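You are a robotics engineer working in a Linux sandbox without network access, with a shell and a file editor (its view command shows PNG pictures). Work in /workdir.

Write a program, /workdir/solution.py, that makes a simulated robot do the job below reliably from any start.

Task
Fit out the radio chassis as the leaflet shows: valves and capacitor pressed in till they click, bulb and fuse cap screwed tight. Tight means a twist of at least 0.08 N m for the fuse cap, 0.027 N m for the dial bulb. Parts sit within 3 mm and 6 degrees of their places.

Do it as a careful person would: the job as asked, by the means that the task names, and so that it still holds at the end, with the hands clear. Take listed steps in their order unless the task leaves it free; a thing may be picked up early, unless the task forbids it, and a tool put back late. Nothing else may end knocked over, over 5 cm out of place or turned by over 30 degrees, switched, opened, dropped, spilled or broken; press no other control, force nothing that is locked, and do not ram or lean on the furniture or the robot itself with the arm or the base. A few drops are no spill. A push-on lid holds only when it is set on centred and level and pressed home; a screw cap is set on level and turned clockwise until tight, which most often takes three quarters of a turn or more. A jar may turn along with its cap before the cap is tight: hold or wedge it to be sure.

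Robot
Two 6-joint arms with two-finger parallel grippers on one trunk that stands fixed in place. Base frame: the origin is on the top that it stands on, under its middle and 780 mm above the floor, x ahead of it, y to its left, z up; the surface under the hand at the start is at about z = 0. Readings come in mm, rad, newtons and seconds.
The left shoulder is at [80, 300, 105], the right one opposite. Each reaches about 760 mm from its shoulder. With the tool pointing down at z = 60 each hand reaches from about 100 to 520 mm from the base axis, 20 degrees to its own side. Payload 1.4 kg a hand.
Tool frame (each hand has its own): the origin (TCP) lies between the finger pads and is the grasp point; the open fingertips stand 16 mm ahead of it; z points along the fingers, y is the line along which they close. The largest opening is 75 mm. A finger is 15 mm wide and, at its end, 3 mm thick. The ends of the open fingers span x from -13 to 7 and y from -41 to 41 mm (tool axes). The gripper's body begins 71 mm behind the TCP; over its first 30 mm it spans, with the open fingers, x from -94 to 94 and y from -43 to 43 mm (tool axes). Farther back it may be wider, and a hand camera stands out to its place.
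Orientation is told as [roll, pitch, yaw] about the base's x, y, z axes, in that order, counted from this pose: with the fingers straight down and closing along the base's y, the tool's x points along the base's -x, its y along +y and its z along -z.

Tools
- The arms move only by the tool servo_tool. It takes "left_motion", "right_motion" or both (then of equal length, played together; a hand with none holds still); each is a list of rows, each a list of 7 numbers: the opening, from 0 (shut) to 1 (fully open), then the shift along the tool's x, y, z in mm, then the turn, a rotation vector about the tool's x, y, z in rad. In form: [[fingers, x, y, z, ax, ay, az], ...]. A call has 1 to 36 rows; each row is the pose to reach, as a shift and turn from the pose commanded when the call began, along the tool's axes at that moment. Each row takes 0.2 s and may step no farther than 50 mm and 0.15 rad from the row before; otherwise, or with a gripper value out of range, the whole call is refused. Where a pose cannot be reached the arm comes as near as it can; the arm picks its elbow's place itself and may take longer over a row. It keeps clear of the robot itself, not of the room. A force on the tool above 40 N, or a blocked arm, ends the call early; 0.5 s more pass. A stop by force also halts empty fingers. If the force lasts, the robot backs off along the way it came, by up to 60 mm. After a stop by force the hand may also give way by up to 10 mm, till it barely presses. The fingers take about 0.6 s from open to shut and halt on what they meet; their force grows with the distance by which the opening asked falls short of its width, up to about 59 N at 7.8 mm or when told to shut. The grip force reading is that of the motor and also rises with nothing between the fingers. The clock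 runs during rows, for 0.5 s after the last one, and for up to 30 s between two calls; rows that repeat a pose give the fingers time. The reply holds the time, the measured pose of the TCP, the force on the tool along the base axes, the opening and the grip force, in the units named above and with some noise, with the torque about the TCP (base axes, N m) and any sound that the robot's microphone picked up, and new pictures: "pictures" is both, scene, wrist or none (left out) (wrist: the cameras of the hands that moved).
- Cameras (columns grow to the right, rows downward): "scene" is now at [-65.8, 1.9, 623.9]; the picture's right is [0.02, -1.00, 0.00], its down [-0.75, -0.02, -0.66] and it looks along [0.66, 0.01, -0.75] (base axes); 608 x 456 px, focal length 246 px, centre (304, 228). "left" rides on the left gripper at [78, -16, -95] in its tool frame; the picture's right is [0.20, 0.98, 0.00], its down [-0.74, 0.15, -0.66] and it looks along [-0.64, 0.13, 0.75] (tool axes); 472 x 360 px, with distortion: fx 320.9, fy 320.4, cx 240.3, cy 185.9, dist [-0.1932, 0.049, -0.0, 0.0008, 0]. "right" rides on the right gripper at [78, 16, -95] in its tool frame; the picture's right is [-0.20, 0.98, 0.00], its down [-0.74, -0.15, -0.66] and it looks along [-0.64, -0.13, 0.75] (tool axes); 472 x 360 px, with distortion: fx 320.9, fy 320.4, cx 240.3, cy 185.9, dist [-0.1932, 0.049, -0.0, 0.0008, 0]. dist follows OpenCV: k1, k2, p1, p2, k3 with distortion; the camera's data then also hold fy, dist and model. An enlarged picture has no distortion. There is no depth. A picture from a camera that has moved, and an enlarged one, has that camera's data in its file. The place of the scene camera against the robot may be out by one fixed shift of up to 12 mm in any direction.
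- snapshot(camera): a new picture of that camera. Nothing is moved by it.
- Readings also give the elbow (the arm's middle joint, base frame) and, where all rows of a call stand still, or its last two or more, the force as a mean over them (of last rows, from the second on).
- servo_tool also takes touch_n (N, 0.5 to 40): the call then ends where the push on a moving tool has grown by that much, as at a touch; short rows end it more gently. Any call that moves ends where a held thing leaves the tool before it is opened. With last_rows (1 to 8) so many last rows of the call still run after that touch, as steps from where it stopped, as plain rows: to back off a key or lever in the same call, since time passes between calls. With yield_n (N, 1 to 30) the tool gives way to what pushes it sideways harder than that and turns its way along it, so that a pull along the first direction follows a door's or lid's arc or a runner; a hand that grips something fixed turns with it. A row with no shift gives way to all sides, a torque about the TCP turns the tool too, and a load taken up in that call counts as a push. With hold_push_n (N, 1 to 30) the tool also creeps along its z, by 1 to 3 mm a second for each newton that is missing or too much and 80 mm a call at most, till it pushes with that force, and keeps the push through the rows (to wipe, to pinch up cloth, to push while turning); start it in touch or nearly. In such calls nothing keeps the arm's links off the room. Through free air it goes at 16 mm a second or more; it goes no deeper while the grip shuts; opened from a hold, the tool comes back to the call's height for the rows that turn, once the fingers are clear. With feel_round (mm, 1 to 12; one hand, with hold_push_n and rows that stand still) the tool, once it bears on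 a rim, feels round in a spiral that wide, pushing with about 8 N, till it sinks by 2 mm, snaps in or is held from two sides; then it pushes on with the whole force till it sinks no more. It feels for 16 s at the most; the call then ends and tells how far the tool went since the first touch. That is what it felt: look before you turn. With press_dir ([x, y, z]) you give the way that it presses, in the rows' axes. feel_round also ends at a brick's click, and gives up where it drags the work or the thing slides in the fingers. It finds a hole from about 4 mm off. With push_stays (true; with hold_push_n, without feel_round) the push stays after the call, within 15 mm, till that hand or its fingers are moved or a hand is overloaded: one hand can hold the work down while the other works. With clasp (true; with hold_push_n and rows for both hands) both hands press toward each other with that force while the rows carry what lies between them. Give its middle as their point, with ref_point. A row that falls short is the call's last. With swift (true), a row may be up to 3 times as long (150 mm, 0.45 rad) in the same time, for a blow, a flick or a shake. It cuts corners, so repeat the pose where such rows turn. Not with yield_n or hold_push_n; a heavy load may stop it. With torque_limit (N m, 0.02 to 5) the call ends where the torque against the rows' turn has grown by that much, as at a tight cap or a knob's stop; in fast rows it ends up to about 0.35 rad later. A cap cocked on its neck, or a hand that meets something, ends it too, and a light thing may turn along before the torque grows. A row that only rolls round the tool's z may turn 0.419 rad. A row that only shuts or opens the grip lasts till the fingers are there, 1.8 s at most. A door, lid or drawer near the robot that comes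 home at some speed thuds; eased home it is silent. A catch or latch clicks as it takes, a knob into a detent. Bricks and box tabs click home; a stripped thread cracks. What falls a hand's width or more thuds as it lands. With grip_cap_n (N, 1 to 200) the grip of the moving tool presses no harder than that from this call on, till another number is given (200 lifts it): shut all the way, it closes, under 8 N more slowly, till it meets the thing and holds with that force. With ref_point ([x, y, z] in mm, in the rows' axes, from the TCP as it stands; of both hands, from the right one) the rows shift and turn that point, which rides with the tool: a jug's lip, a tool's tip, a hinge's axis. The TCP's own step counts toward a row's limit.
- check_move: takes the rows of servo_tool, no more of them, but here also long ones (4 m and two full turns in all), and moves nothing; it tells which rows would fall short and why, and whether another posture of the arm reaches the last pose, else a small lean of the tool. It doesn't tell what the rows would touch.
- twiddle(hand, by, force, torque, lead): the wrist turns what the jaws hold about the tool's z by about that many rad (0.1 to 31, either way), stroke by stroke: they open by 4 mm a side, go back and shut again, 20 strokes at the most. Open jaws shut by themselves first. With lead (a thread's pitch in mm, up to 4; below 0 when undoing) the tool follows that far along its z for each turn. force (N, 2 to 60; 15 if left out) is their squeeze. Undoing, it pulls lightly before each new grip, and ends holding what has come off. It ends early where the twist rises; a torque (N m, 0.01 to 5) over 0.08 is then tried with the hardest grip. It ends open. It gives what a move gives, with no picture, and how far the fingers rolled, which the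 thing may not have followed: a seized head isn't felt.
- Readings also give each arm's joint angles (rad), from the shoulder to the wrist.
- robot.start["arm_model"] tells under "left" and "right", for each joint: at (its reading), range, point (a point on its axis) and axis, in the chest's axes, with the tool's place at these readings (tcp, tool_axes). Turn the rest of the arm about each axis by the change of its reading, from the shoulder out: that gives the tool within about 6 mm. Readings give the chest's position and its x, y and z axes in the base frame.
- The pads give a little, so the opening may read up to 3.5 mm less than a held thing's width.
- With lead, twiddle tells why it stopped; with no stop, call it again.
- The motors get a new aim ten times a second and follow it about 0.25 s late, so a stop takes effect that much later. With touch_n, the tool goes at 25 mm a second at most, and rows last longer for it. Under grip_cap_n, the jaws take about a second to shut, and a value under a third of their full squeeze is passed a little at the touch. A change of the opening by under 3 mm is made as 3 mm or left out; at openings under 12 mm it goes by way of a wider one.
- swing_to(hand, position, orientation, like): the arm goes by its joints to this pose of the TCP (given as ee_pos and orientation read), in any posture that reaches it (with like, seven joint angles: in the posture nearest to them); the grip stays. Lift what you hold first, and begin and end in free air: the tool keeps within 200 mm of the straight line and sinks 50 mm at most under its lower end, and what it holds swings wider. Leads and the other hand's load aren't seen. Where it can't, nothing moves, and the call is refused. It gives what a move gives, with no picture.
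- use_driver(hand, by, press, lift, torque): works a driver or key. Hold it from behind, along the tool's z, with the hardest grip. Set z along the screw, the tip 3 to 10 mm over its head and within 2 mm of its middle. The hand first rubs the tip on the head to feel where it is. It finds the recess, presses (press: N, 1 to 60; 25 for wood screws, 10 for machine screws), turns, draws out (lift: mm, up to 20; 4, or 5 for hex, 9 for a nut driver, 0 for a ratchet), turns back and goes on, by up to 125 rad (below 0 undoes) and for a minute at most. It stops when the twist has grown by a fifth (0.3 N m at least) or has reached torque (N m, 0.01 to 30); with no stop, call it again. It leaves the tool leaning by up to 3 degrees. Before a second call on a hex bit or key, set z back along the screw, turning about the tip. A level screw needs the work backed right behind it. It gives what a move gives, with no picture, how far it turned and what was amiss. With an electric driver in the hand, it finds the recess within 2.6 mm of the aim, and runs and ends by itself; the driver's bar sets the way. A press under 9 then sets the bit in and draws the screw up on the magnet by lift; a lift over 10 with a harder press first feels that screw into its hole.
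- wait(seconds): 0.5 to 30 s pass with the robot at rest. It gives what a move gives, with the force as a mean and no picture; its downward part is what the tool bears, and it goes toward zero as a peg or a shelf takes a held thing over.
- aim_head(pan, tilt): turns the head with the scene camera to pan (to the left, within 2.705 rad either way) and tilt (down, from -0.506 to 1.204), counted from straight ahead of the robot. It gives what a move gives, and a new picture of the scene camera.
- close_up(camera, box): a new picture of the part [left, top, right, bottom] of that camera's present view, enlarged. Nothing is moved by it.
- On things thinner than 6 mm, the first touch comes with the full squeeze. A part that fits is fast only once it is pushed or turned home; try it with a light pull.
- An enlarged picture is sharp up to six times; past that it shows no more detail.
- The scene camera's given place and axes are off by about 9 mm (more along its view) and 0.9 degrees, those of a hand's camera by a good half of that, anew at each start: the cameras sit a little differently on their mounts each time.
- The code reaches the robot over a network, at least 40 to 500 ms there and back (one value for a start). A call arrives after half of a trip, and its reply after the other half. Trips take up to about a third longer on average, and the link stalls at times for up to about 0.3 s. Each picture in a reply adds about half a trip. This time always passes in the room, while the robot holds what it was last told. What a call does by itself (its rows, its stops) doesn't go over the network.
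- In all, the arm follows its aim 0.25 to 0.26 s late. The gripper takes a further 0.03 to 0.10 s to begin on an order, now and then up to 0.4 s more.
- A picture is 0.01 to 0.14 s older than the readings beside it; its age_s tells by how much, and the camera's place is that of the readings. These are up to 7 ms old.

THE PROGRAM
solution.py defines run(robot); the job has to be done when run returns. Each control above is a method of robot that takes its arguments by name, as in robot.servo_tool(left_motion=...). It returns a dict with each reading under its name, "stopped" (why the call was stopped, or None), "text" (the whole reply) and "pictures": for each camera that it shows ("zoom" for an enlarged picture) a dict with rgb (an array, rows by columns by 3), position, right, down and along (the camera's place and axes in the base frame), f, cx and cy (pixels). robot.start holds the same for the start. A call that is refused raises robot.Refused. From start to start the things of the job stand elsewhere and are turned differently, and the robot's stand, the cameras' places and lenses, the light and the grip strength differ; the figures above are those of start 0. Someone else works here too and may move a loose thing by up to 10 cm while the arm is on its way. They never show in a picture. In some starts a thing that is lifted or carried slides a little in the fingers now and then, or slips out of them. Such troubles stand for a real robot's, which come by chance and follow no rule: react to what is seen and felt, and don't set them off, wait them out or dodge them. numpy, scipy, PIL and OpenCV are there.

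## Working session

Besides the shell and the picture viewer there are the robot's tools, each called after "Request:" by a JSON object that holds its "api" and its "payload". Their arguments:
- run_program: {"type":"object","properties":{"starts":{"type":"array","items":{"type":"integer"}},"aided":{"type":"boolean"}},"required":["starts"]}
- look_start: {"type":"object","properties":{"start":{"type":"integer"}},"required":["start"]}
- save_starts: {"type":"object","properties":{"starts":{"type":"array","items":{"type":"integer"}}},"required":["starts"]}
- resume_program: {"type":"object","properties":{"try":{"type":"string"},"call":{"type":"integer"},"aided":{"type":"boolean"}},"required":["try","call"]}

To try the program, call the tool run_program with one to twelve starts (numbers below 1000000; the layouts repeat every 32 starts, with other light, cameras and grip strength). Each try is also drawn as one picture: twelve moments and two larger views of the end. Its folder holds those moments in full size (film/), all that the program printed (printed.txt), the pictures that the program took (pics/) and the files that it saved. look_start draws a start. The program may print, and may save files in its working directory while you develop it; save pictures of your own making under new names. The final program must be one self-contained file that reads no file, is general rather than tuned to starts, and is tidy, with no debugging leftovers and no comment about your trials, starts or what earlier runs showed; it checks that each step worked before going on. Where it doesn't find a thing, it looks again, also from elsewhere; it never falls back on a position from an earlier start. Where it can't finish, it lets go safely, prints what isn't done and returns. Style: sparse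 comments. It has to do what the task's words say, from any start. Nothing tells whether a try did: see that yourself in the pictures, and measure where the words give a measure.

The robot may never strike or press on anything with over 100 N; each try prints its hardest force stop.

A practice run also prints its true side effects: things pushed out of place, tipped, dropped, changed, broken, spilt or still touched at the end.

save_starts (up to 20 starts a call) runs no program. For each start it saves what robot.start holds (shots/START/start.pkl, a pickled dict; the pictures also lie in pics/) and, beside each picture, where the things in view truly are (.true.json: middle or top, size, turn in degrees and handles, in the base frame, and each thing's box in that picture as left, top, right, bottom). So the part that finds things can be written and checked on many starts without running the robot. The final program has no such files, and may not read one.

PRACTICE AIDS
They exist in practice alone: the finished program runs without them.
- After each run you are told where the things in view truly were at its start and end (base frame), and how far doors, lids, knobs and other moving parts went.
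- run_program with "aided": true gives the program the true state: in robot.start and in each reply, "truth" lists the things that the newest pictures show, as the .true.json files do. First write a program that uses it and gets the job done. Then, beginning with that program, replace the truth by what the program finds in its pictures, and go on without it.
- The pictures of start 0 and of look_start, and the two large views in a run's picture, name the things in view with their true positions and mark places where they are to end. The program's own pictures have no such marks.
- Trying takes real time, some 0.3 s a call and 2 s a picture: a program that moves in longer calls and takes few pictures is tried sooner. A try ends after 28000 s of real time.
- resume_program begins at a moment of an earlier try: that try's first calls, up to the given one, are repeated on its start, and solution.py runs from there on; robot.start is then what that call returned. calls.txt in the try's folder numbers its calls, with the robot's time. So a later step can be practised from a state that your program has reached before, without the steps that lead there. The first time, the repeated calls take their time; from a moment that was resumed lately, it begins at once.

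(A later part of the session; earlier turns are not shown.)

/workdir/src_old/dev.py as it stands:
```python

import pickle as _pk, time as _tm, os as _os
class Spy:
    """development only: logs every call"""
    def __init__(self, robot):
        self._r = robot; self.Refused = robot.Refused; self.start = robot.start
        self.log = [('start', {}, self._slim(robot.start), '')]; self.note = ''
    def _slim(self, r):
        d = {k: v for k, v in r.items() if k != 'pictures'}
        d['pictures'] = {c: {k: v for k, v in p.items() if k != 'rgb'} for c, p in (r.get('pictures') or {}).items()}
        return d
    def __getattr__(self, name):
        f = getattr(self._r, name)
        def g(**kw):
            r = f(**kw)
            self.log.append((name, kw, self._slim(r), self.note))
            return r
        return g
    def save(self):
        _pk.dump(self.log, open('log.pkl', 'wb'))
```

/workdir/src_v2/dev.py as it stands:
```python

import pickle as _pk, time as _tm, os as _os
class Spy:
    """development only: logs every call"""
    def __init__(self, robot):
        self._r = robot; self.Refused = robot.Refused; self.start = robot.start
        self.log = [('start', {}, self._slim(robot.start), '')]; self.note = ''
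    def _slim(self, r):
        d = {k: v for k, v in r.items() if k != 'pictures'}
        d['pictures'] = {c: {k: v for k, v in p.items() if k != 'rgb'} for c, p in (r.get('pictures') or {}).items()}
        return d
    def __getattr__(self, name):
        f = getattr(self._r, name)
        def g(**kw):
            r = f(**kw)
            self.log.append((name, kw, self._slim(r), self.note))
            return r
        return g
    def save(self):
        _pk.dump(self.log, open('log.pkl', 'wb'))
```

```bash
cd /workdir && cat src/arm.py src/plan.py
```

```text
# ---------------------------------------------------------------- the arms

JOINTS = [0, 1, 3, 4, 5, 6]
LINKS = np.array([[20, 0, 0], [0, 0, 264.0], [-60, 0, 245.0], [0, 0, 74.05], [44.05, 0, 166.33]])
LINK_MASS = np.array([1.47, 0.98, 0.47, 0.4, 0.75])
# shift and turn of the foot, joint offsets, give per N m, shift and turn of the camera
CAL_SPREAD = np.r_[[12] * 3, 0.004, 0.004, 0.02, [0.02] * 3, [0.06] * 3, 1e-4, 0.001, 0.002, 0.004, 0.004, 1e-4, [7] * 3, [0.008] * 3]
CAL_USUAL = np.r_[np.zeros(12), 0, 0.0005, 0.0015, 0.003, 0.003, 0, np.zeros(6)]


def frames(q):
    """Shoulder, elbow, wrist pitch, wrist yaw and tool for joint angles q, from the arm's foot."""
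    q = np.moveaxis(np.asarray(q, float), -1, 0)
    found = [about(2, q[0]) @ shift(LINKS[0])]
    for angle, link in zip(q[1:4], LINKS[1:4]):
        found.append(found[-1] @ about(1, angle) @ shift(link))
    return found + [found[-1] @ about(0, q[4]) @ about(2, q[5]) @ shift(LINKS[4])]


def angles_for(T):
    """Inverse of frames; beyond reach the elbow comes out straight."""
    wrist = apply(T, -LINKS[4])
    yaw = np.arctan2(wrist[..., 1], wrist[..., 0])
    M = about(2, -yaw) @ T
    pitch = np.arctan2(M[..., 0, 2], M[..., 2, 2]) % (2 * np.pi)
    r = np.hypot(wrist[..., 0], wrist[..., 1]) - LINKS[0, 0] - LINKS[3, 2] * np.sin(pitch)
    z = wrist[..., 2] - LINKS[3, 2] * np.cos(pitch)
    upper, fore = np.linalg.norm(LINKS[1:3], axis=1)
    bend = np.arccos(np.clip((r * r + z * z - upper ** 2 - fore ** 2) / (2 * upper * fore), -1, 1))
    shoulder = np.arctan2(r, z) - np.arctan2(fore * np.sin(bend), upper + fore * np.cos(bend))
    elbow = bend - np.arctan2(LINKS[2, 0], LINKS[2, 2])
    return np.stack([yaw, shoulder, elbow, pitch - shoulder - elbow, -np.arcsin(np.clip(M[..., 1, 2], -1, 1)),
                     np.arctan2(M[..., 1, 0], M[..., 1, 1])], -1)


def gravity_load(q):
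    F = frames(q)
    points = np.array([np.zeros(3)] + [f[:3, 3] for f in F[:4]] + [F[3][:3, 3]])
    axes = np.array([UP] + [F[0][:3, 1]] * 3 + [F[3][:3, 0], F[4][:3, 2]])
    centres = np.vstack([(points[1:4] + points[2:5]) / 2, apply(F[4], [[-44, 0, -131], [-44, 0, -90]])])
    lever = centres[None] - points[:, None]
    moment = axes[:, None, 1] * lever[..., 0] - axes[:, None, 0] * lever[..., 1]
    return (moment * np.triu(np.ones((6, 5)), -1)) @ LINK_MASS * 9.81e-3


class Arm:
    """One arm, with the model that maps its readings to where the hand truly is."""

    def __init__(self, robot, hand):
        self.robot, self.hand = robot, hand
        self.side = side = 1 if hand == 'left' else -1
        start, model = robot.start, robot.start['arm_model'][hand]
        chest = pose(np.array(start['chest axes']).T, start['chest position'])
        self.root = chest @ shift([*model['point'][0][:2], model['point'][1][2]])
        ends = (np.array(model['range'])[JOINTS].T - [0, 0, 0, 0, np.pi / 2, 0]) * [-side, 1, 1, 1, -side, -side]
        self.lo, self.hi = np.maximum(ends.min(0), [-1.9, -0.9, 0.45, -9, -1.35, -9]), np.minimum(ends.max(0), [1.9, 9, 2.8, 9, 1.35, 9])
        self.reply = start
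        self.grip = 1.0
        self.stand = np.eye(4)
        self.cal = CAL_USUAL.copy()
        self.sightings = []
        self.finger_sighting = None
        self.mount = inv(self.read) @ camera_pose(start['pictures'][hand])
        self.looks = 1

    def reading(self, name):
        return self.reply[self.hand + '_' + name]

    @property
    def opening(self):
        return self.reading('opening')

    @property
    def read(self):
        return pose(Rot.from_euler('xyz', self.reading('orientation')).as_matrix() @ DOWN, self.reading('ee_pos'))

    @property
    def motors(self):
        return angles_for(inv(self.root) @ self.read)

    @property
    def foot(self):
        return self.stand @ self.root @ shifted(self.cal[:6])

    @property
    def rest(self):
        return self.stand @ pose(heading(self.side * 0.35, 0.75), [280, self.side * 380, 320])

    @property
    def lens(self):
        return self.mount @ shifted(self.cal[18:])

    def slack(self, q):
        return self.cal[6:12] + self.cal[12:18] * gravity_load(q)

    @property
    def q(self):
        return self.motors + self.slack(self.motors)

    @property
    def T(self):
        return self.tool_at(self.q)

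    def tool_at(self, q):
        return self.foot @ frames(q)[4]

    def joints_for(self, T):
        return angles_for(inv(self.foot) @ T)

    def room(self, q):
        """How far the joints are from their nearest stop."""
        q = q - self.slack(np.array([0, 0.5, 1.3, 1.0, 0, 0]))
        return np.minimum(q - self.lo, self.hi - q).min(-1)

    def reading_for(self, q):
        return self.root @ frames(q - self.slack(q - self.slack(q)))[4]

    def calibrate(self):
        def misfit(cal):
            foot, lens = self.stand @ self.root @ shifted(cal[:6]), self.mount @ shifted(cal[18:])
            tools = frames(motors + cal[6:12] + cal[12:18] * loads)[4]
            errors = np.array(backs) @ foot @ tools @ lens
            errors = np.c_[errors[:, :3, 3], Rot.from_matrix(errors[:, :3, :3]).as_rotvec()]
            found = [np.einsum('kij,kj->ki', weights, errors).ravel(), (cal - CAL_USUAL) / CAL_SPREAD]
            if self.finger_sighting:
                found.append(self.finger_sighting[1] @ twist_of(self.finger_sighting[0] @ lens))
            return np.concatenate(found)

        motors, loads, backs, weights = (np.array(column) for column in zip(*self.sightings))
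        count = 6 * len(motors)
        for _ in range(3):
            r = misfit(self.cal)
            J = np.array([(misfit(self.cal + 1e-3 * s) - r) / 1e-3 for s in np.diag(CAL_SPREAD)]).T
            w = np.r_[np.repeat(1 / (1 + (r[:count].reshape(-1, 6) ** 2).sum(1) / 40), 6), np.ones(len(r) - count)]
            self.cal = self.cal - CAL_SPREAD * np.linalg.solve((J * w[:, None]).T @ J, J.T @ (w * r))

    def add_sighting(self, view, information):
        self.sightings.append((view.motors, gravity_load(view.motors), inv(view.T), whitener(information, 0.4, 0.0015)))
        self.calibrate()

    def look(self, box=(0, 0, 472, 360)):
        view = View(self.robot.close_up(camera=self.hand, box=[float(b) for b in box])['pictures']['zoom'])
        self.looks += 1
        if self.looks < 8:
            self.mount = between(self.mount, inv(self.read) @ view.given, 1 / self.looks)
        view.motors = angles_for(inv(self.root) @ view.given @ inv(self.mount))
        view.tool = self.tool_at(view.motors + self.slack(view.motors))
        view.T = view.tool @ self.lens
        view.covers = hand_covers(view.tool, self.opening)
        return view

    def look_at(self, points):
        return self.look(box_round(apply(inv(self.T @ self.lens), points), 300, (240, 186), (472, 360)))

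    def send(self, rows, **options):
        rows = [[float(v) for v in row] for row in rows]
        self.reply = self.robot.servo_tool(**{self.hand + '_motion': rows}, **options)
        return self.reply

    def follow(self, path, step=40.0, turn=0.13, **options):
        """Runs through the joint angles in turn, by straight lines between them."""
        dense = [self.q]
        for q in path:
            dense += list(np.linspace(dense[-1], q, int(np.abs(q - dense[-1]).max() / 0.02) + 2)[1:])
        poses = frames(dense)[4]
        gaps = inv(poses[:-1]) @ poses[1:]
        effort = np.maximum(np.linalg.norm(gaps[:, :3, 3], axis=1) / step, Rot.from_matrix(gaps[:, :3, :3]).magnitude() / turn)
        way = np.r_[0, np.cumsum(effort + 1e-6)]
        marks = np.linspace(0, way[-1], int(way[-1] * 1.1) + 2)[1:]
        if len(marks) > 2:
            marks = np.r_[0.4 * marks[0], marks[:-1], marks[-1] - 0.3 * marks[0], marks[-1]]
        goals = [self.reading_for(np.array([np.interp(m, way, column) for column in np.array(dense).T])) for m in marks]
        for chunk in np.array_split(np.arange(len(goals)), (len(goals) + 17) // 18):
            back = inv(self.read)
            if self.send([[self.grip, *twist_of(back @ goals[k])] for k in chunk], **options)['stopped']:
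                return False
        return True

    def glide(self, *goals, step=15.0, **options):
        """Takes the tool along straight lines."""
        poses = [self.T]
        for T in goals:
            poses += [between(poses[-1], T, share) for share in np.linspace(0, 1, 7)[1:]]
        return self.follow(self.joints_for(np.array(poses[1:])), step, 0.1, **options)

    def trace(self, base, poses, **options):
        """One row for each pose, as a move from the base pose: the load that the arm bears now stays on."""
        q = self.joints_for(np.array([base] + list(poses)))
        back = inv(self.reading_for(q[0]))
        return self.send([[self.grip, *twist_of(back @ self.reading_for(angles))] for angles in q[1:]], **options)

    def open_to(self, opening, rows=2, **options):
        self.grip = float(np.clip(opening / FULL, 0, 1))
        return self.send([[self.grip, 0, 0, 0, 0, 0, 0]] * rows, **options)

    def heard(self):
        return ' '.join(line for line in self.reply['text'].splitlines() if line.startswith('heard'))

    def push(self, force, rows, **options):
        return self.send([[self.grip, 0, 0, 0, 0, 0, 0]] * rows, hold_push_n=force, press_dir=self.row_axis(-UP), **options)

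    def row_axis(self, direction):
        """A true direction, in the axes that the rows are told in."""
        return [float(v) for v in unit((inv(self.read) @ self.reading_for(self.joints_for(shift(8 * unit(direction)) @ self.T)))[:3, 3])]

    def gaps(self, q, opening, solids, held=None, enough=12.0, floors=()):
        """At each of the joint angles, how near the hand, its load and the forearm come to anything."""
        F = [self.foot @ f for f in frames(q)]
        groups = [(apply(F[4], balls[:, :3]), balls[:, 3]) for balls in hand_balls(opening, self.side)]
        shoulder, elbow, pitch, yaw = (f[:, None, :3, 3] for f in F[:4])
        palm, upper = groups[2][0] - shoulder, unit(elbow - shoulder)
        along = np.clip((palm * upper).sum(-1, keepdims=True), -100, LINKS[1, 2])
        own = (np.linalg.norm(palm - along * upper, axis=-1) - groups[2][1]).min(1) - 55
        groups.append((np.concatenate([elbow + s * (pitch - elbow) for s in (0, 0.25, 0.5, 0.75, 1)], 1), np.full(5, 48)))
        groups.append((yaw, np.full(1, 48)))
        if held:
            balls = held[0].balls()
            groups.append((apply(F[4] @ held[1], balls[:, :3]), balls[:, 3]))
        gap = np.where(own > 0, clearance(groups, solids, enough), own)
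        if floors:
            low = np.minimum((clearance(groups[:1], floors, 2) + 1) * enough / 3, clearance(groups[1:], floors, enough))
            gap = np.minimum(gap, low)
        return gap

    def solids(self):
        F = [self.foot @ f for f in frames(self.q)]
        points = [f[:3, 3] for f in F[:4]]
        return [rod_solid(a - 30 * unit(b - a), b + 30 * unit(b - a), 55) for a, b in zip(points, points[1:])] + [
            box_solid([-100, -70, -200], [100, 70, 25], F[4])]


# ---------------------------------------------------------------- planning

class Trouble(Exception):
    pass


class Part:
    def __init__(self, kind, T):
        self.kind, self.T, self.socket, self.level = kind, T, None, 3

    @property
    def middle(self):
        return (self.T @ self.kind.middle)[:3, 3]


def route(arm, goal, solids, held=None):
    """Joint angles to pass on the way to the goal."""
    solids = solids + FLOORS
    start, opening = arm.q, max(arm.opening, 0 if held else arm.grip * FULL)
    ends = arm.gaps(np.array([start, goal]), opening, solids, held, 16)
    tips = arm.tool_at(np.array([start, goal]))[:, :3, 3]
    weights, known = np.array([1, 1.5, 1, 0.5, 0.3, 0.2]), {}

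    def free(a, b, slope):
        key = (a.tobytes(), b.tobytes(), slope)
        if key not in known:
            q = np.linspace(a, b, int(np.abs((b - a) * [1, 1, 1, 0.7, 0.5, 0.3]).max() / 0.025) + 2)
            away = np.linalg.norm(arm.tool_at(q)[:, None, :3, 3] - tips, axis=-1)
            need = np.minimum(15, (np.minimum(ends, 4) - 1.5 + slope * away).min(1))
            known[key] = np.all(arm.gaps(q, opening, solids, held, 16) >= need)
        return known[key]

    def raised(q, up, back):
        return np.clip(q + [0, -up - 0.75 * back, back, 0, 0, 0], arm.lo + 0.1, arm.hi - 0.1) if up or back else q

    def length(path):
        return np.linalg.norm(np.diff(path, axis=0) * weights, axis=1).sum()

    lifts = [(0, 0), (0.08, 0), (0.18, 0), (0.3, 0), (0.45, 0), (0.15, 0.25), (0.35, 0.35), (0.6, 0.5), (0.1, -0.25), (0.2, -0.5)]
    for path in sorted(([start, raised(start, *a), raised(goal, *b), goal] for a in lifts for b in lifts), key=length):
        if all(free(path[k], path[k + 1], 0.15) for k in (0, 2, 1)):
            return path[1:]
    rng, trees = np.random.default_rng(0), [[[start]], [[goal]]]
    for k in range(600):
        aim = rng.normal((start, goal)[k % 2], 0.3 / weights ** 0.5) if k % 4 < 2 else rng.uniform(arm.lo, arm.hi)
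        tree, other = trees[k % 2], trees[1 - k % 2]
        branch = min(tree, key=lambda b: length([b[-1], aim]))
        q = branch[-1] + (np.clip(aim, arm.lo + 0.1, arm.hi - 0.1) - branch[-1]) * rng.uniform(0.1, 0.6)
        if free(branch[-1], q, 0.05):
            tree.append(branch + [q])
            back = min(other, key=lambda b: length([b[-1], q]))
            if free(q, back[-1], 0.05):
                return (tree[-1] + back[::-1])[::1 - 2 * (k % 2)][1:]
    raise Trouble('no way for the %s arm' % arm.hand)


def floor_at(x, y):
    on_board = (np.abs(x) < BOARD_BOX[1][0]) & (np.abs(y) < BOARD_BOX[1][1])
    return np.where((np.abs(x) < BODY[1][0]) & (np.abs(y) < BODY[1][1]), PLATE, np.where(on_board, BOARD, 0))


def resting(kind, x, y, yaw, tilt):
    """The part's pose with its middle over this spot, just touching the floor."""
    T = about(2, yaw) @ about(1, tilt) @ inv(kind.middle)
    return shift([x, y, floor_at(x, y) - apply(T, kind.block.points)[:, 2].min()]) @ T


def hold_of(height, tilt, depth):
    """The part's pose in the hand: gripped at this height, the tool tilted off its axis, so far toward the tips."""
    return shift([0, 0, depth]) @ about(1, np.pi + np.radians(tilt)) @ shift([0, 0, -height])


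def grip_width(kind, hold):
    return kind.width(apply(inv(hold), [0, 0, 6])[2])


def cost_of(arm, stations, solids):
    """For alternatives that each pass the stations (tool poses, opening), how awkward they are."""
    angles = [arm.joints_for(T) for T, _ in stations]
    room = np.min([arm.room(q) for q in angles], 0)
    cost = np.where(room > 0.04, 2 * np.maximum(0, 1 - room / 0.3) ** 2 + 0.25 * np.abs(angles[0][:, 4:]).sum(1), np.inf)
    gap = np.full(len(cost), 12.0)
    for q, (_, opening) in zip(angles, stations):
        ok = np.isfinite(cost) & (gap > 0)
        if ok.any():
            gap[ok] = np.minimum(gap[ok], arm.gaps(q[ok], opening, solids, floors=FLOORS))
    return np.where(gap > 0, cost + 5 * (1 - gap / 12) ** 2, np.inf)


def reach_costs(arm, kind, places, holds, solids, rise=30, taking=True):
    """For each place of the part and each hold, the cost and the tool pose of the best way round to stand."""
    upright = abs(places[0][2, 2]) > 0.8
    spins = np.arange(0, 6.28, np.pi / (2 if kind.square else 12 if upright else 18))
    if kind.square and taking and not upright:
        spins = (spins[:, None] + [-0.3, -0.15, 0, 0.15, 0.3]).ravel()
    tools = np.array(places)[:, None, None] @ about(2, spins) @ inv(np.array(holds))[:, None]
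    cost = np.full(tools.shape[:3], np.inf)
    widths = np.ceil([grip_width(kind, hold) for hold in holds])
    for width in set(widths):
        chosen = (tools[..., 2, 2] < -0.2) & (np.abs(tools[..., 2, 1]) < 0.6) & (widths == width)[:, None]
        T, free, back = tools[chosen], width + (10 if taking else 7), 50 if taking else 30
        if len(T):
            stations = [(T @ shift([0, 0, -share * back]), free) for share in (0, 0.5, 1)] + [(shift(rise * UP) @ T, width)]
            cost[chosen] = (12 if kind.square else 5) * np.abs(T[:, 2, 1]) + cost_of(arm, stations, solids)
    return cost.min(2), np.take_along_axis(tools, cost.argmin(2)[..., None, None, None], 2)[:, :, 0]


class Move:
    """One carry: the arm takes the part with the tool at pick, and brings it within so many carries of its seat."""

    def __init__(self, cost, arm, hold, pick, level):
        self.cost, self.arm, self.hold, self.pick, self.level = cost, arm, hold, pick, level


class Plan:
    """The way of one part to its seat: laid anew, stood up and set in, as far as these are needed."""

    HOP = 2.5

    def __init__(self, arms, part, seat, solids):
        self.arms, self.part, self.kind, self.seat, self.solids = arms, part, part.kind, seat, solids
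        self.stages = {}

    def holds(self, tilts, heights, depths):
        """Holds with their drawbacks."""
        chosen = [(h, t, d) for t in tilts for h in heights for d in depths]
        return (np.array([hold_of(*c) for c in chosen]),
                np.array([0.4 * list(heights).index(h) + 0.15 * (d - 6) + (0.04 * abs(t - 18) if abs(t) < 45 else 0) for h, t, d in chosen]))

    def spots(self, room, count):
        xy = [(x, y) for x in np.arange(-270, -139, 32) for y in np.arange(-330, 331, 33)]
        xy += [(x, s * y) for x in (-70, -25, 20, 65) for y in (225, 275, 325) for s in (1, -1)]
        P = np.array([[x, y, floor_at(x, y) + 10] for x, y in xy], np.float32)
        gap = np.min([solid.distance(P) for solid in self.solids], 0)
        gap = np.minimum(gap, np.abs((np.abs(P[:, :2]) - BOARD_BOX[1][:2]).max(1)) + 18)
        cost = np.linalg.norm(P - self.part.middle, axis=1) / 200 + np.hypot(P[:, 0] + 170, P[:, 1]) / 100 - np.minimum(gap, 110) / 30
        chosen = []
        for k in np.argsort(cost):
            if gap[k] > room and len(chosen) < count and all(np.hypot(*np.subtract(xy[k], c)) > 40 for c in chosen):
                chosen.append(xy[k])
        return chosen

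    def stage(self, level):
        """The poses that are so many carries from the seat, and what the rest of the way costs from each."""
        kind = self.kind
        if level == 0:
            return [self.seat], np.zeros(1)
        if level not in self.stages:
            if level == 1:
                spots = PLATE_SPOTS if kind.length < 40 else self.spots(40, 16)
                poses = [resting(kind, x, y, yaw, 0) for x, y in spots for yaw in ((0, 0.5, 1) if kind.square else (0,))]
                holds, drawbacks = self.holds([10, 20, 30, 40], kind.grips, [6])
            else:
                poses = [resting(kind, x, y, yaw, np.pi / 2) for x, y in self.spots(kind.length / 2 + 25, 6)
                         for yaw in np.arange(0, 6.28, np.pi / 4)]
                holds, drawbacks = self.holds([-48, 55, 62, 70], kind.grips[:1], [np.clip(20 - kind.radius, 9, 13)])
            rest = np.full(len(poses), np.inf if self.seat is not None or level > 1 else 0)
            for arm in self.arms if poses and np.isinf(rest).all() else []:
                onward = self.puts(arm, holds, level - 1)[0].min(0, initial=np.inf) + drawbacks
                ok = np.isfinite(onward)
                if ok.any():
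                    rest = np.minimum(rest, (reach_costs(arm, kind, poses, holds[ok], self.solids)[0] + onward[ok]).min(1) + self.HOP)
            keep = np.flatnonzero(np.isfinite(rest))
            self.stages[level] = [poses[k] for k in keep], rest[keep]
        return self.stages[level]

    def puts(self, arm, holds, level):
        """For each pose of that stage and each hold, the cost from there on and the tool's pose."""
        poses, rest = self.stage(level)
        if not poses:
            return np.zeros((0, len(holds))), None
        cost, tools = reach_costs(arm, self.kind, poses, holds, self.solids, 30 if level else self.kind.rise, False)
        return cost + rest[:, None], tools

    def best_put(self, arm, hold, levels):
        """Where to take the part as it now sits in the hand: the stage, the part's pose and the tool's."""
        for level in levels:
            cost, tools = self.puts(arm, [hold], level)
            if np.isfinite(cost).any():
                return level, self.stage(level)[0][cost.argmin()], tools[cost.argmin(), 0]
        raise Trouble('no place to set the %s down' % self.kind.name)

    def first_move(self, enough):
        """The best first carry; one that leads farther from the seat than `enough` only if there is no other."""
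        kind, best, T = self.kind, None, self.part.T
        tilts = np.r_[-125, -110, -100:-75:10, -70, -62, -55, -48, -40:45:10, 48, 55, 62, 70, 80:105:10, 110, 125]
        heights = kind.grips + ([kind.length / 2] if abs(T[2, 2]) < 0.8 and kind.width(kind.length / 2) > 2 * kind.radius - 0.5 else [])
        depths = [6] if abs(T[2, 2]) > 0.8 and kind.length > 40 else [6, 9, 11.5, 13]
        holds, drawbacks = self.holds(tilts, heights, depths)
        each = len(heights) * len(depths)
        picks = [[a[0] for a in reach_costs(arm, kind, [T], holds, self.solids)] for arm in self.arms]
        for level, fitting in enumerate([(tilts >= 0) & (tilts <= 40), np.abs(tilts) <= 80, np.abs(tilts) > 45]):
            if (level == 0 and (self.seat is None or T[2, 2] < 0.8)) or (best and (best.cost < 5 + 3 * level or level > enough)):
                continue
            for arm, (taking, tools) in zip(self.arms, picks):
                taking = np.where(np.repeat(fitting, each), taking + drawbacks, np.inf)
                order = np.argsort(taking, kind='stable')
                order = [k for k in order if np.isfinite(taking[k])]
                if level:
                    order = [k for i, k in enumerate(order) if sum(j // each == k // each for j in order[:i]) < 3 - level][:14 - 4 * level]
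                if order:
                    cost = self.puts(arm, holds[order], level)[0].min(0, initial=np.inf) + taking[order]
                    if cost.min() < (best.cost if best else np.inf):
                        k = order[cost.argmin()]
                        best = Move(cost.min(), arm, holds[k], tools[k], level)
        return best
```

```bash
cd /workdir && cat src/look.py src/job.py src/dev.py src/aid.py
```

```text
# ---------------------------------------------------------------- fitting what is known to pictures

def visible(view, contour, T, bodies=()):
    """The contour without what the hands and these bodies hide."""
    def rest(eye, step):
        P, tangent = contour(eye, step)
        keep = ~hidden(apply(T, P), view.T[:3, 3], list(view.covers) + list(bodies), 0.5)
        return P[keep], tangent[keep]
    return rest


def turn_onto_chassis(view, span):
    """Turns the view to where the chassis' edges fit best."""
    P, tangent = chassis_edges(view.T[:3, 3], 6)
    P, tangent = apply(inv(view.T), P), tangent @ view.T[:3, :3]
    keep = view.shows(view.pixels(P), -30) & (P[:, 2] > 20)
    P, tangent = P[keep], tangent[keep]
    angles, rolls = np.arange(-span, span + 1e-6, 0.013), round(span / 0.06)
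    best = (-np.inf, np.eye(3))
    for roll in np.arange(-rolls, rolls + 1) * 0.035:
        for pitch in angles:
            turns = Rot.from_rotvec([[pitch, yaw, roll] for yaw in angles]).as_matrix()
            uv, ahead = view.pixels(P @ turns), view.pixels((P + 0.1 * tangent) @ turns)
            score = ((view.edge_support(uv, ahead - uv, 2) - 0.4) * view.shows(uv)).sum(1)
            if score.max() > best[0]:
                best = (score.max(), turns[score.argmax()])
    view.T = view.T @ pose(best[1], [0, 0, 0])


def locate(views, widths, spread, bodies=()):
    """Sets the place of views from one camera by the chassis in them."""
    T = views[0].T
    fit = Fit([(view, visible(view, chassis_edges, np.eye(4), bodies)) for view in views],
              lambda x: [inv(T @ shifted(x))] * len(views), lambda x: x / np.repeat(spread, 3), np.zeros(6), widths, 3.0)
    for view in views:
        view.T = T @ shifted(fit.x)
    return fit


def fit_part(kind, T, views, spread, widths, bodies=()):
    """Fits the part near the pose T; spread holds the likely shifts and turns along the chassis' axes."""
    middle = T @ kind.middle

    def at(x):
        return pose(rot(x[3:]) @ middle[:3, :3], middle[:3, 3] + x[:3]) @ inv(kind.middle)

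    backs = [inv(view.T) for view in views]
    fit = Fit([(view, visible(view, kind.contour, T, bodies)) for view in views], lambda x: np.array(backs) @ at(x),
              lambda x: np.r_[x / spread, 0 if kind.square else 1e3 * x[3:] @ T[:3, 2]], np.zeros(6), widths, 1.5)
    fit.T = at(fit.x)
    return fit


# ---------------------------------------------------------------- the job

STEPS = [(BULB, 'bulb'), (FUSE, 'fuse'), (CAP, 'fuse'), (LARGE, 'large valve'), (CAPACITOR, 'capacitor'), (RED, 'red valve')]
STEPS += [(kind, socket) for kind in (SMALL, CAN) for socket in ('left', 'middle', 'right')]
STEPS += [(COPPER, 'copper coil'), (SILVER, 'silver coil')]
# x, y, z, azimuth, lean and roll of the left tool for looks at the chassis
SIGHTING_POSES = [(-70, 90, 210, -0.6, 0.4, 0), (-100, 30, 180, 0, 0.3, 0), (-40, 120, 180, -1.2, 0.3, 0),
                  (-220, 110, 170, -0.4, 0.05, 0), (-210, -60, 170, -0.3, 0.3, 0.8), (-60, 260, 190, -1.4, 0.3, 0),
                  (-40, 90, 185, -0.6, 0.3, 0.9), (-60, 40, 180, -0.6, 0.35, -0.9), (-60, 30, 170, -0.6, 0.65, 0)]


class Bench:
    """The robot at its table, and what it knows of the things there."""

    def __init__(self, robot):
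        self.robot = robot
        self.arms = [Arm(robot, 'left'), Arm(robot, 'right')]
        self.parts, self.clutter = [], []
        self.stand = self.eye = self.head = None

    def solids(self, *skip):
        neck = Solid(self.stand @ shift([0, 0, 300]), [55, 300])
        return FIXTURES + self.clutter + [neck] + [p.kind.solid(p.T) for p in self.parts if p not in skip]

    def bodies(self, *skip):
        return [(p.kind.block, p.T) for p in self.parts if p not in skip]

    def cover(self, *skip):
        return [(block, np.eye(4)) for block in CHASSIS] + self.bodies(*skip)

    def scene(self, points):
        pic = self.head
        box = box_round(apply(inv(self.eye), points), pic['f'], (pic['cx'], pic['cy']), pic['rgb'].shape[1::-1])
        view = View(self.robot.close_up(camera='scene', box=box)['pictures']['zoom'])
        view.T = self.eye
        view.covers = [cover for arm in self.arms for cover in hand_covers(arm.T, arm.opening)]
        return view

    def go(self, arm, T, part=None, hold=None):
        other = self.arms[arm.side > 0]
        path = route(arm, arm.joints_for(T), self.solids(part) + other.solids(), part and (part.kind, hold))
        if not arm.follow(path):
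            raise Trouble('the %s arm was stopped: %s' % (arm.hand, arm.reply['stopped']))

    def park(self, *arms):
        for arm in arms or self.arms:
            if np.linalg.norm(arm.T[:3, 3] - arm.rest[:3, 3]) > 40:
                self.go(arm, arm.rest)

    def set_up(self):
        for arm in self.arms:
            arm.follow(arm.joints_for(np.array([pose(heading(0, 0.4), [380, arm.side * 300, 220]), arm.rest])))
        self.head = self.robot.aim_head(pan=0.0, tilt=0.9)['pictures']['scene']
        self.stand = self.find_chassis()
        self.eye = self.stand @ camera_pose(self.head)
        view = self.scene(corners([-130, -380, 0], [130, 380, 100]))
        turn_onto_chassis(view, 0.04)
        locate([view], [4, 3, 2, 1], (15, 0.05))
        self.eye = view.T
        self.sight_head((15, 0.05))
        for arm in self.arms:
            arm.stand = self.stand
        for arm in self.arms:
            self.calibrate(arm)
            self.park(arm)

    def sight_head(self, spread):
        views = [self.scene(corners([-80, y - 85, 54], [80, y + 85, 64])) for y in (-85, 85)]
        locate(views, [2, 1, 0.5, 0.5], spread, self.bodies())
        self.eye = views[0].T

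    def calibrate(self, arm):
        views, s = [], arm.side
        for x, y, z, azimuth, lean, roll in SIGHTING_POSES:
            q = arm.joints_for(pose(heading(s * azimuth, lean, s * roll), [x, s * y + 0.3 * self.stand[1, 3], z]))
            if arm.room(q) < 0.03:
                continue
            arm.follow([q])
            view = arm.look()
            if len(views) < 5:
                turn_onto_chassis(view, 0.05 if views else 0.15)
                view.covers = hand_covers(view.T @ inv(arm.lens), arm.opening)
            fit = locate([view], [5, 4, 3, 2, 1.5, 1, 0.6], (15, 0.05))
            self.note('sight', arm.hand, round(fit.score, 2), fit.count, twist_of(inv(view.tool @ arm.lens) @ view.T)[:3])
            if fit.score > 0.5:
                arm.add_sighting(view, fit.information)
                views.append(view)
        lens, views = arm.lens, views[-3:] + [arm.look((60, 90, 420, 340))]
        fit = Fit([(view, finger_edges(arm.opening)) for view in views], lambda x: [inv(lens @ shifted(x))] * len(views),
                  lambda x: x / np.repeat([3, 0.008], 3), np.zeros(6), [2, 1.5, 1, 0.6, 0.4])
        arm.finger_sighting = (inv(lens @ shifted(fit.x)), whitener(fit.information, 0.15, 0.001))
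        arm.calibrate()


class Job(Bench):
    def confirm(self, arm, part):
        kind = part.kind
        view = arm.look_at(apply(part.T, corners(*kind.box)))
        lean = 0.01 if abs(part.T[2, 2]) > 0.8 else 0.05
        fit = fit_part(kind, part.T, [view], np.r_[4, 4, 1.5, lean, lean, 0.1], [3, 2, 1, 0.6], self.cover(part))
        self.note('confirm', round(fit.score, 2), fit.x[:3], np.degrees(fit.x[3:]), draw=(view, kind, fit.T))
        part.T = fit.T

    def take(self, part, move):
        arm, kind, planned = move.arm, part.kind, part.T
        self.park(self.arms[arm.side > 0])
        arm.grip = min(1, (grip_width(kind, move.hold) + 12) / FULL)
        self.go(arm, move.pick @ shift([0, 0, -50]))
        self.confirm(arm, part)
        pick = part.T @ inv(planned) @ move.pick
        arm.glide(pick @ shift([0, 0, -40]), pick @ shift([0, 0, -10]))
        arm.glide(pick, step=5)
        self.note('at', arm.T[:3, 3] - pick[:3, 3], arm=arm)
        arm.open_to(0, 1, grip_cap_n=kind.squeeze)
        hold = inv(arm.T) @ part.T
        arm.glide(shift(30 * UP) @ arm.T)
        return self.in_hand(arm, kind, hold)

    def in_hand(self, arm, kind, hold):
        view = arm.look_at(apply(arm.T @ hold, corners(*kind.box)))
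        fit = fit_part(kind, view.tool @ hold, [view], np.repeat([2, 0.05], 3), [2, 1.5, 1, 0.5])
        self.note('in hand', round(fit.score, 2), fit.x[:3], np.degrees(fit.x[3:]), arm=arm, draw=(view, kind, fit.T))
        return inv(view.tool) @ fit.T

    def let_go(self, arm, part, hold):
        part.T = arm.T @ hold
        arm.open_to(grip_width(part.kind, hold) + 8, 3)
        arm.glide(arm.T @ shift([0, 0, -30]), shift(15 * UP) @ arm.T @ shift([0, 0, -45]))

    def set_down(self, arm, part, hold, goal, put):
        kind = part.kind

        def above(height):
            now, wanted = put @ hold @ kind.middle, goal @ kind.middle
            return shift(wanted[:3, 3] + height * UP) @ turn_to(now[:3, 2], wanted[:3, 2]) @ shift(-now[:3, 3]) @ put

        self.go(arm, above(30), part, hold)
        hold = self.in_hand(arm, kind, hold)
        arm.glide(above(12))
        arm.glide(above(3), step=4)
        arm.push(1.5, 5)
        self.note('down', (arm.T @ hold)[:3, 3] - goal[:3, 3], (arm.T @ hold)[:3, 2], arm=arm)
        self.let_go(arm, part, hold)
        part.T = shift((part.middle - (goal @ kind.middle)[:3, 3]) * [1, 1, 0]) @ goal


import pickle as _pk, time as _tm, os as _os, traceback as _tb
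class Spy:
    """development only: logs every call"""
    def __init__(self, robot):
        self._r = robot; self.Refused = robot.Refused; self.start = robot.start
        self.log = [('start', {}, self._slim(robot.start), '')]; self.note = ''; self.extra = []
    def _slim(self, r):
        d = {k: v for k, v in r.items() if k != 'pictures'}
        d['pictures'] = {c: {k: v for k, v in p.items() if k != 'rgb'} for c, p in (r.get('pictures') or {}).items()}
        return d
    def __getattr__(self, name):
        f = getattr(self._r, name)
        def g(**kw):
            r = f(**kw)
            self.log.append((name, kw, self._slim(r), self.note))
            return r
        return g
    def save(self):
        _pk.dump(self.log, open('log.pkl', 'wb')); _pk.dump(self.extra, open('extra.pkl', 'wb'))
TRUE_NAMES = {'dial bulb': BULB, 'fuse cartridge': FUSE, 'blue capacitor': CAPACITOR, **{k.name: k for k in KINDS}}
def _note(self, *words, arm=None, draw=None, keep=None):
    np.set_printoptions(precision=2, suppress=True, linewidth=250)
    n = len(self.robot.log) - 1; text = ' '.join(str(round(w, 2) if isinstance(w, float) else w) for w in words)
    if arm: text += ' | F %s M %s o %.1f g %.0f %s %s' % (arm.reading('contact_force'), arm.reading('torque'), arm.opening, arm.reading('gripper_force'), (arm.reply['stopped'] or '').split('; the commanded')[0][:120], arm.heard())
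    open('notes.txt', 'a').write('%d %s\n' % (n, text))
    if keep is not None: self.robot.extra.append((n, words[0], keep))
    if draw:
        v, kind, T = draw; im = np.clip(v.rgb, 0, 255).astype(np.uint8).copy(); P, _ = kind.contour(apply(inv(T), v.T[:3, 3]), 2)
        self.robot.extra.append((n, words[0], dict(view=v.T, kind=kind.name, T=T, tool=getattr(v, 'tool', None), parts=[(p.kind.name, p.T) for p in self.parts])))
        for u in v.project(apply(T, P)): cv2.circle(im, tuple(np.round(u).astype(int).tolist()), 0, (0, 255, 0), -1)
        cv2.imwrite('d%04d_%s.jpg' % (n, words[0].replace(' ', '_')), im[..., ::-1])
Bench.note = _note


CLUTTER=[box_solid([-165,-620,0],[-75,-445,52]),box_solid([70,-556,0],[270,-440,85]),box_solid([0,-495,0],[70,-475,14])]
class Aided(Job):
    def find_chassis(self):
        return shift([-390,-[o['centre'][1] for o in self.robot.start['truth'] if o['name']=='radio chassis'][0],0])
    def truth(self):
        things={};self.clutter=CLUTTER
        for l in self.robot.log:
            for o in l[2].get('truth') or []:
                if o['name'] in TRUE_NAMES and not any(n==o['name'] and np.linalg.norm(np.subtract(c,o['centre']))<12 for n,c in things):things[o['name'],tuple(o['centre'])]=o
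        for o in things.values():
            kind=TRUE_NAMES[o['name']];c=apply(self.stand,o['centre'])-[.5,0,0]
            if o['tilt']<20: Ts=[shift(c)@about(2,a)@inv(kind.middle) for a in (np.arange(0,1.57,.15) if kind.square else [0])]
            else: Ts=[shift(c)@about(2,a)@about(1,np.radians(o['tilt']))@inv(kind.middle) for a in np.arange(0,6.28,.13)]
            v=self.scene(c+corners([-50]*3,[50]*3))
            def sc(T):
                P,tt=kind.contour(apply(inv(T),v.T[:3,3]),2);uv=v.project(apply(T,P));return v.edge_support(uv,v.project(apply(T,P+.1*tt))-uv,5).mean()
            Ts=sorted(Ts,key=sc)[-3:]
            if o['tilt']>=20 and abs(o['tilt']-90)<3: Ts+=[T@kind.middle@about(1,np.pi)@inv(kind.middle) for T in Ts[-1:]]
            f=max((fit_part(kind,T,[v],np.r_[4,4,1.5,[.02 if o['tilt']<20 else .1]*2,.2],[3,2,1,.6]) for T in Ts),key=lambda f:f.score)
            self.parts.append(Part(kind,f.T));self.note('truth',kind.name,round(f.score,2),f.x[:3],f.T[:3,2],draw=(v,kind,f.T))
    def true(self,kind,seat):
        self.scene(apply(seat,corners([-25,-25,0],[25,25,kind.length+10])));c=apply(inv(self.stand),seat[:3,3])
        return [((np.array(o['centre'])-c-[0,0,kind.length/2]).round(1).tolist(),o['yaw'],o.get('tilt')) for o in self.robot.log[-1][2].get('truth') or [] if TRUE_NAMES.get(o['name']) is kind and np.hypot(*(o['centre']-c)[:2])<30]
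```

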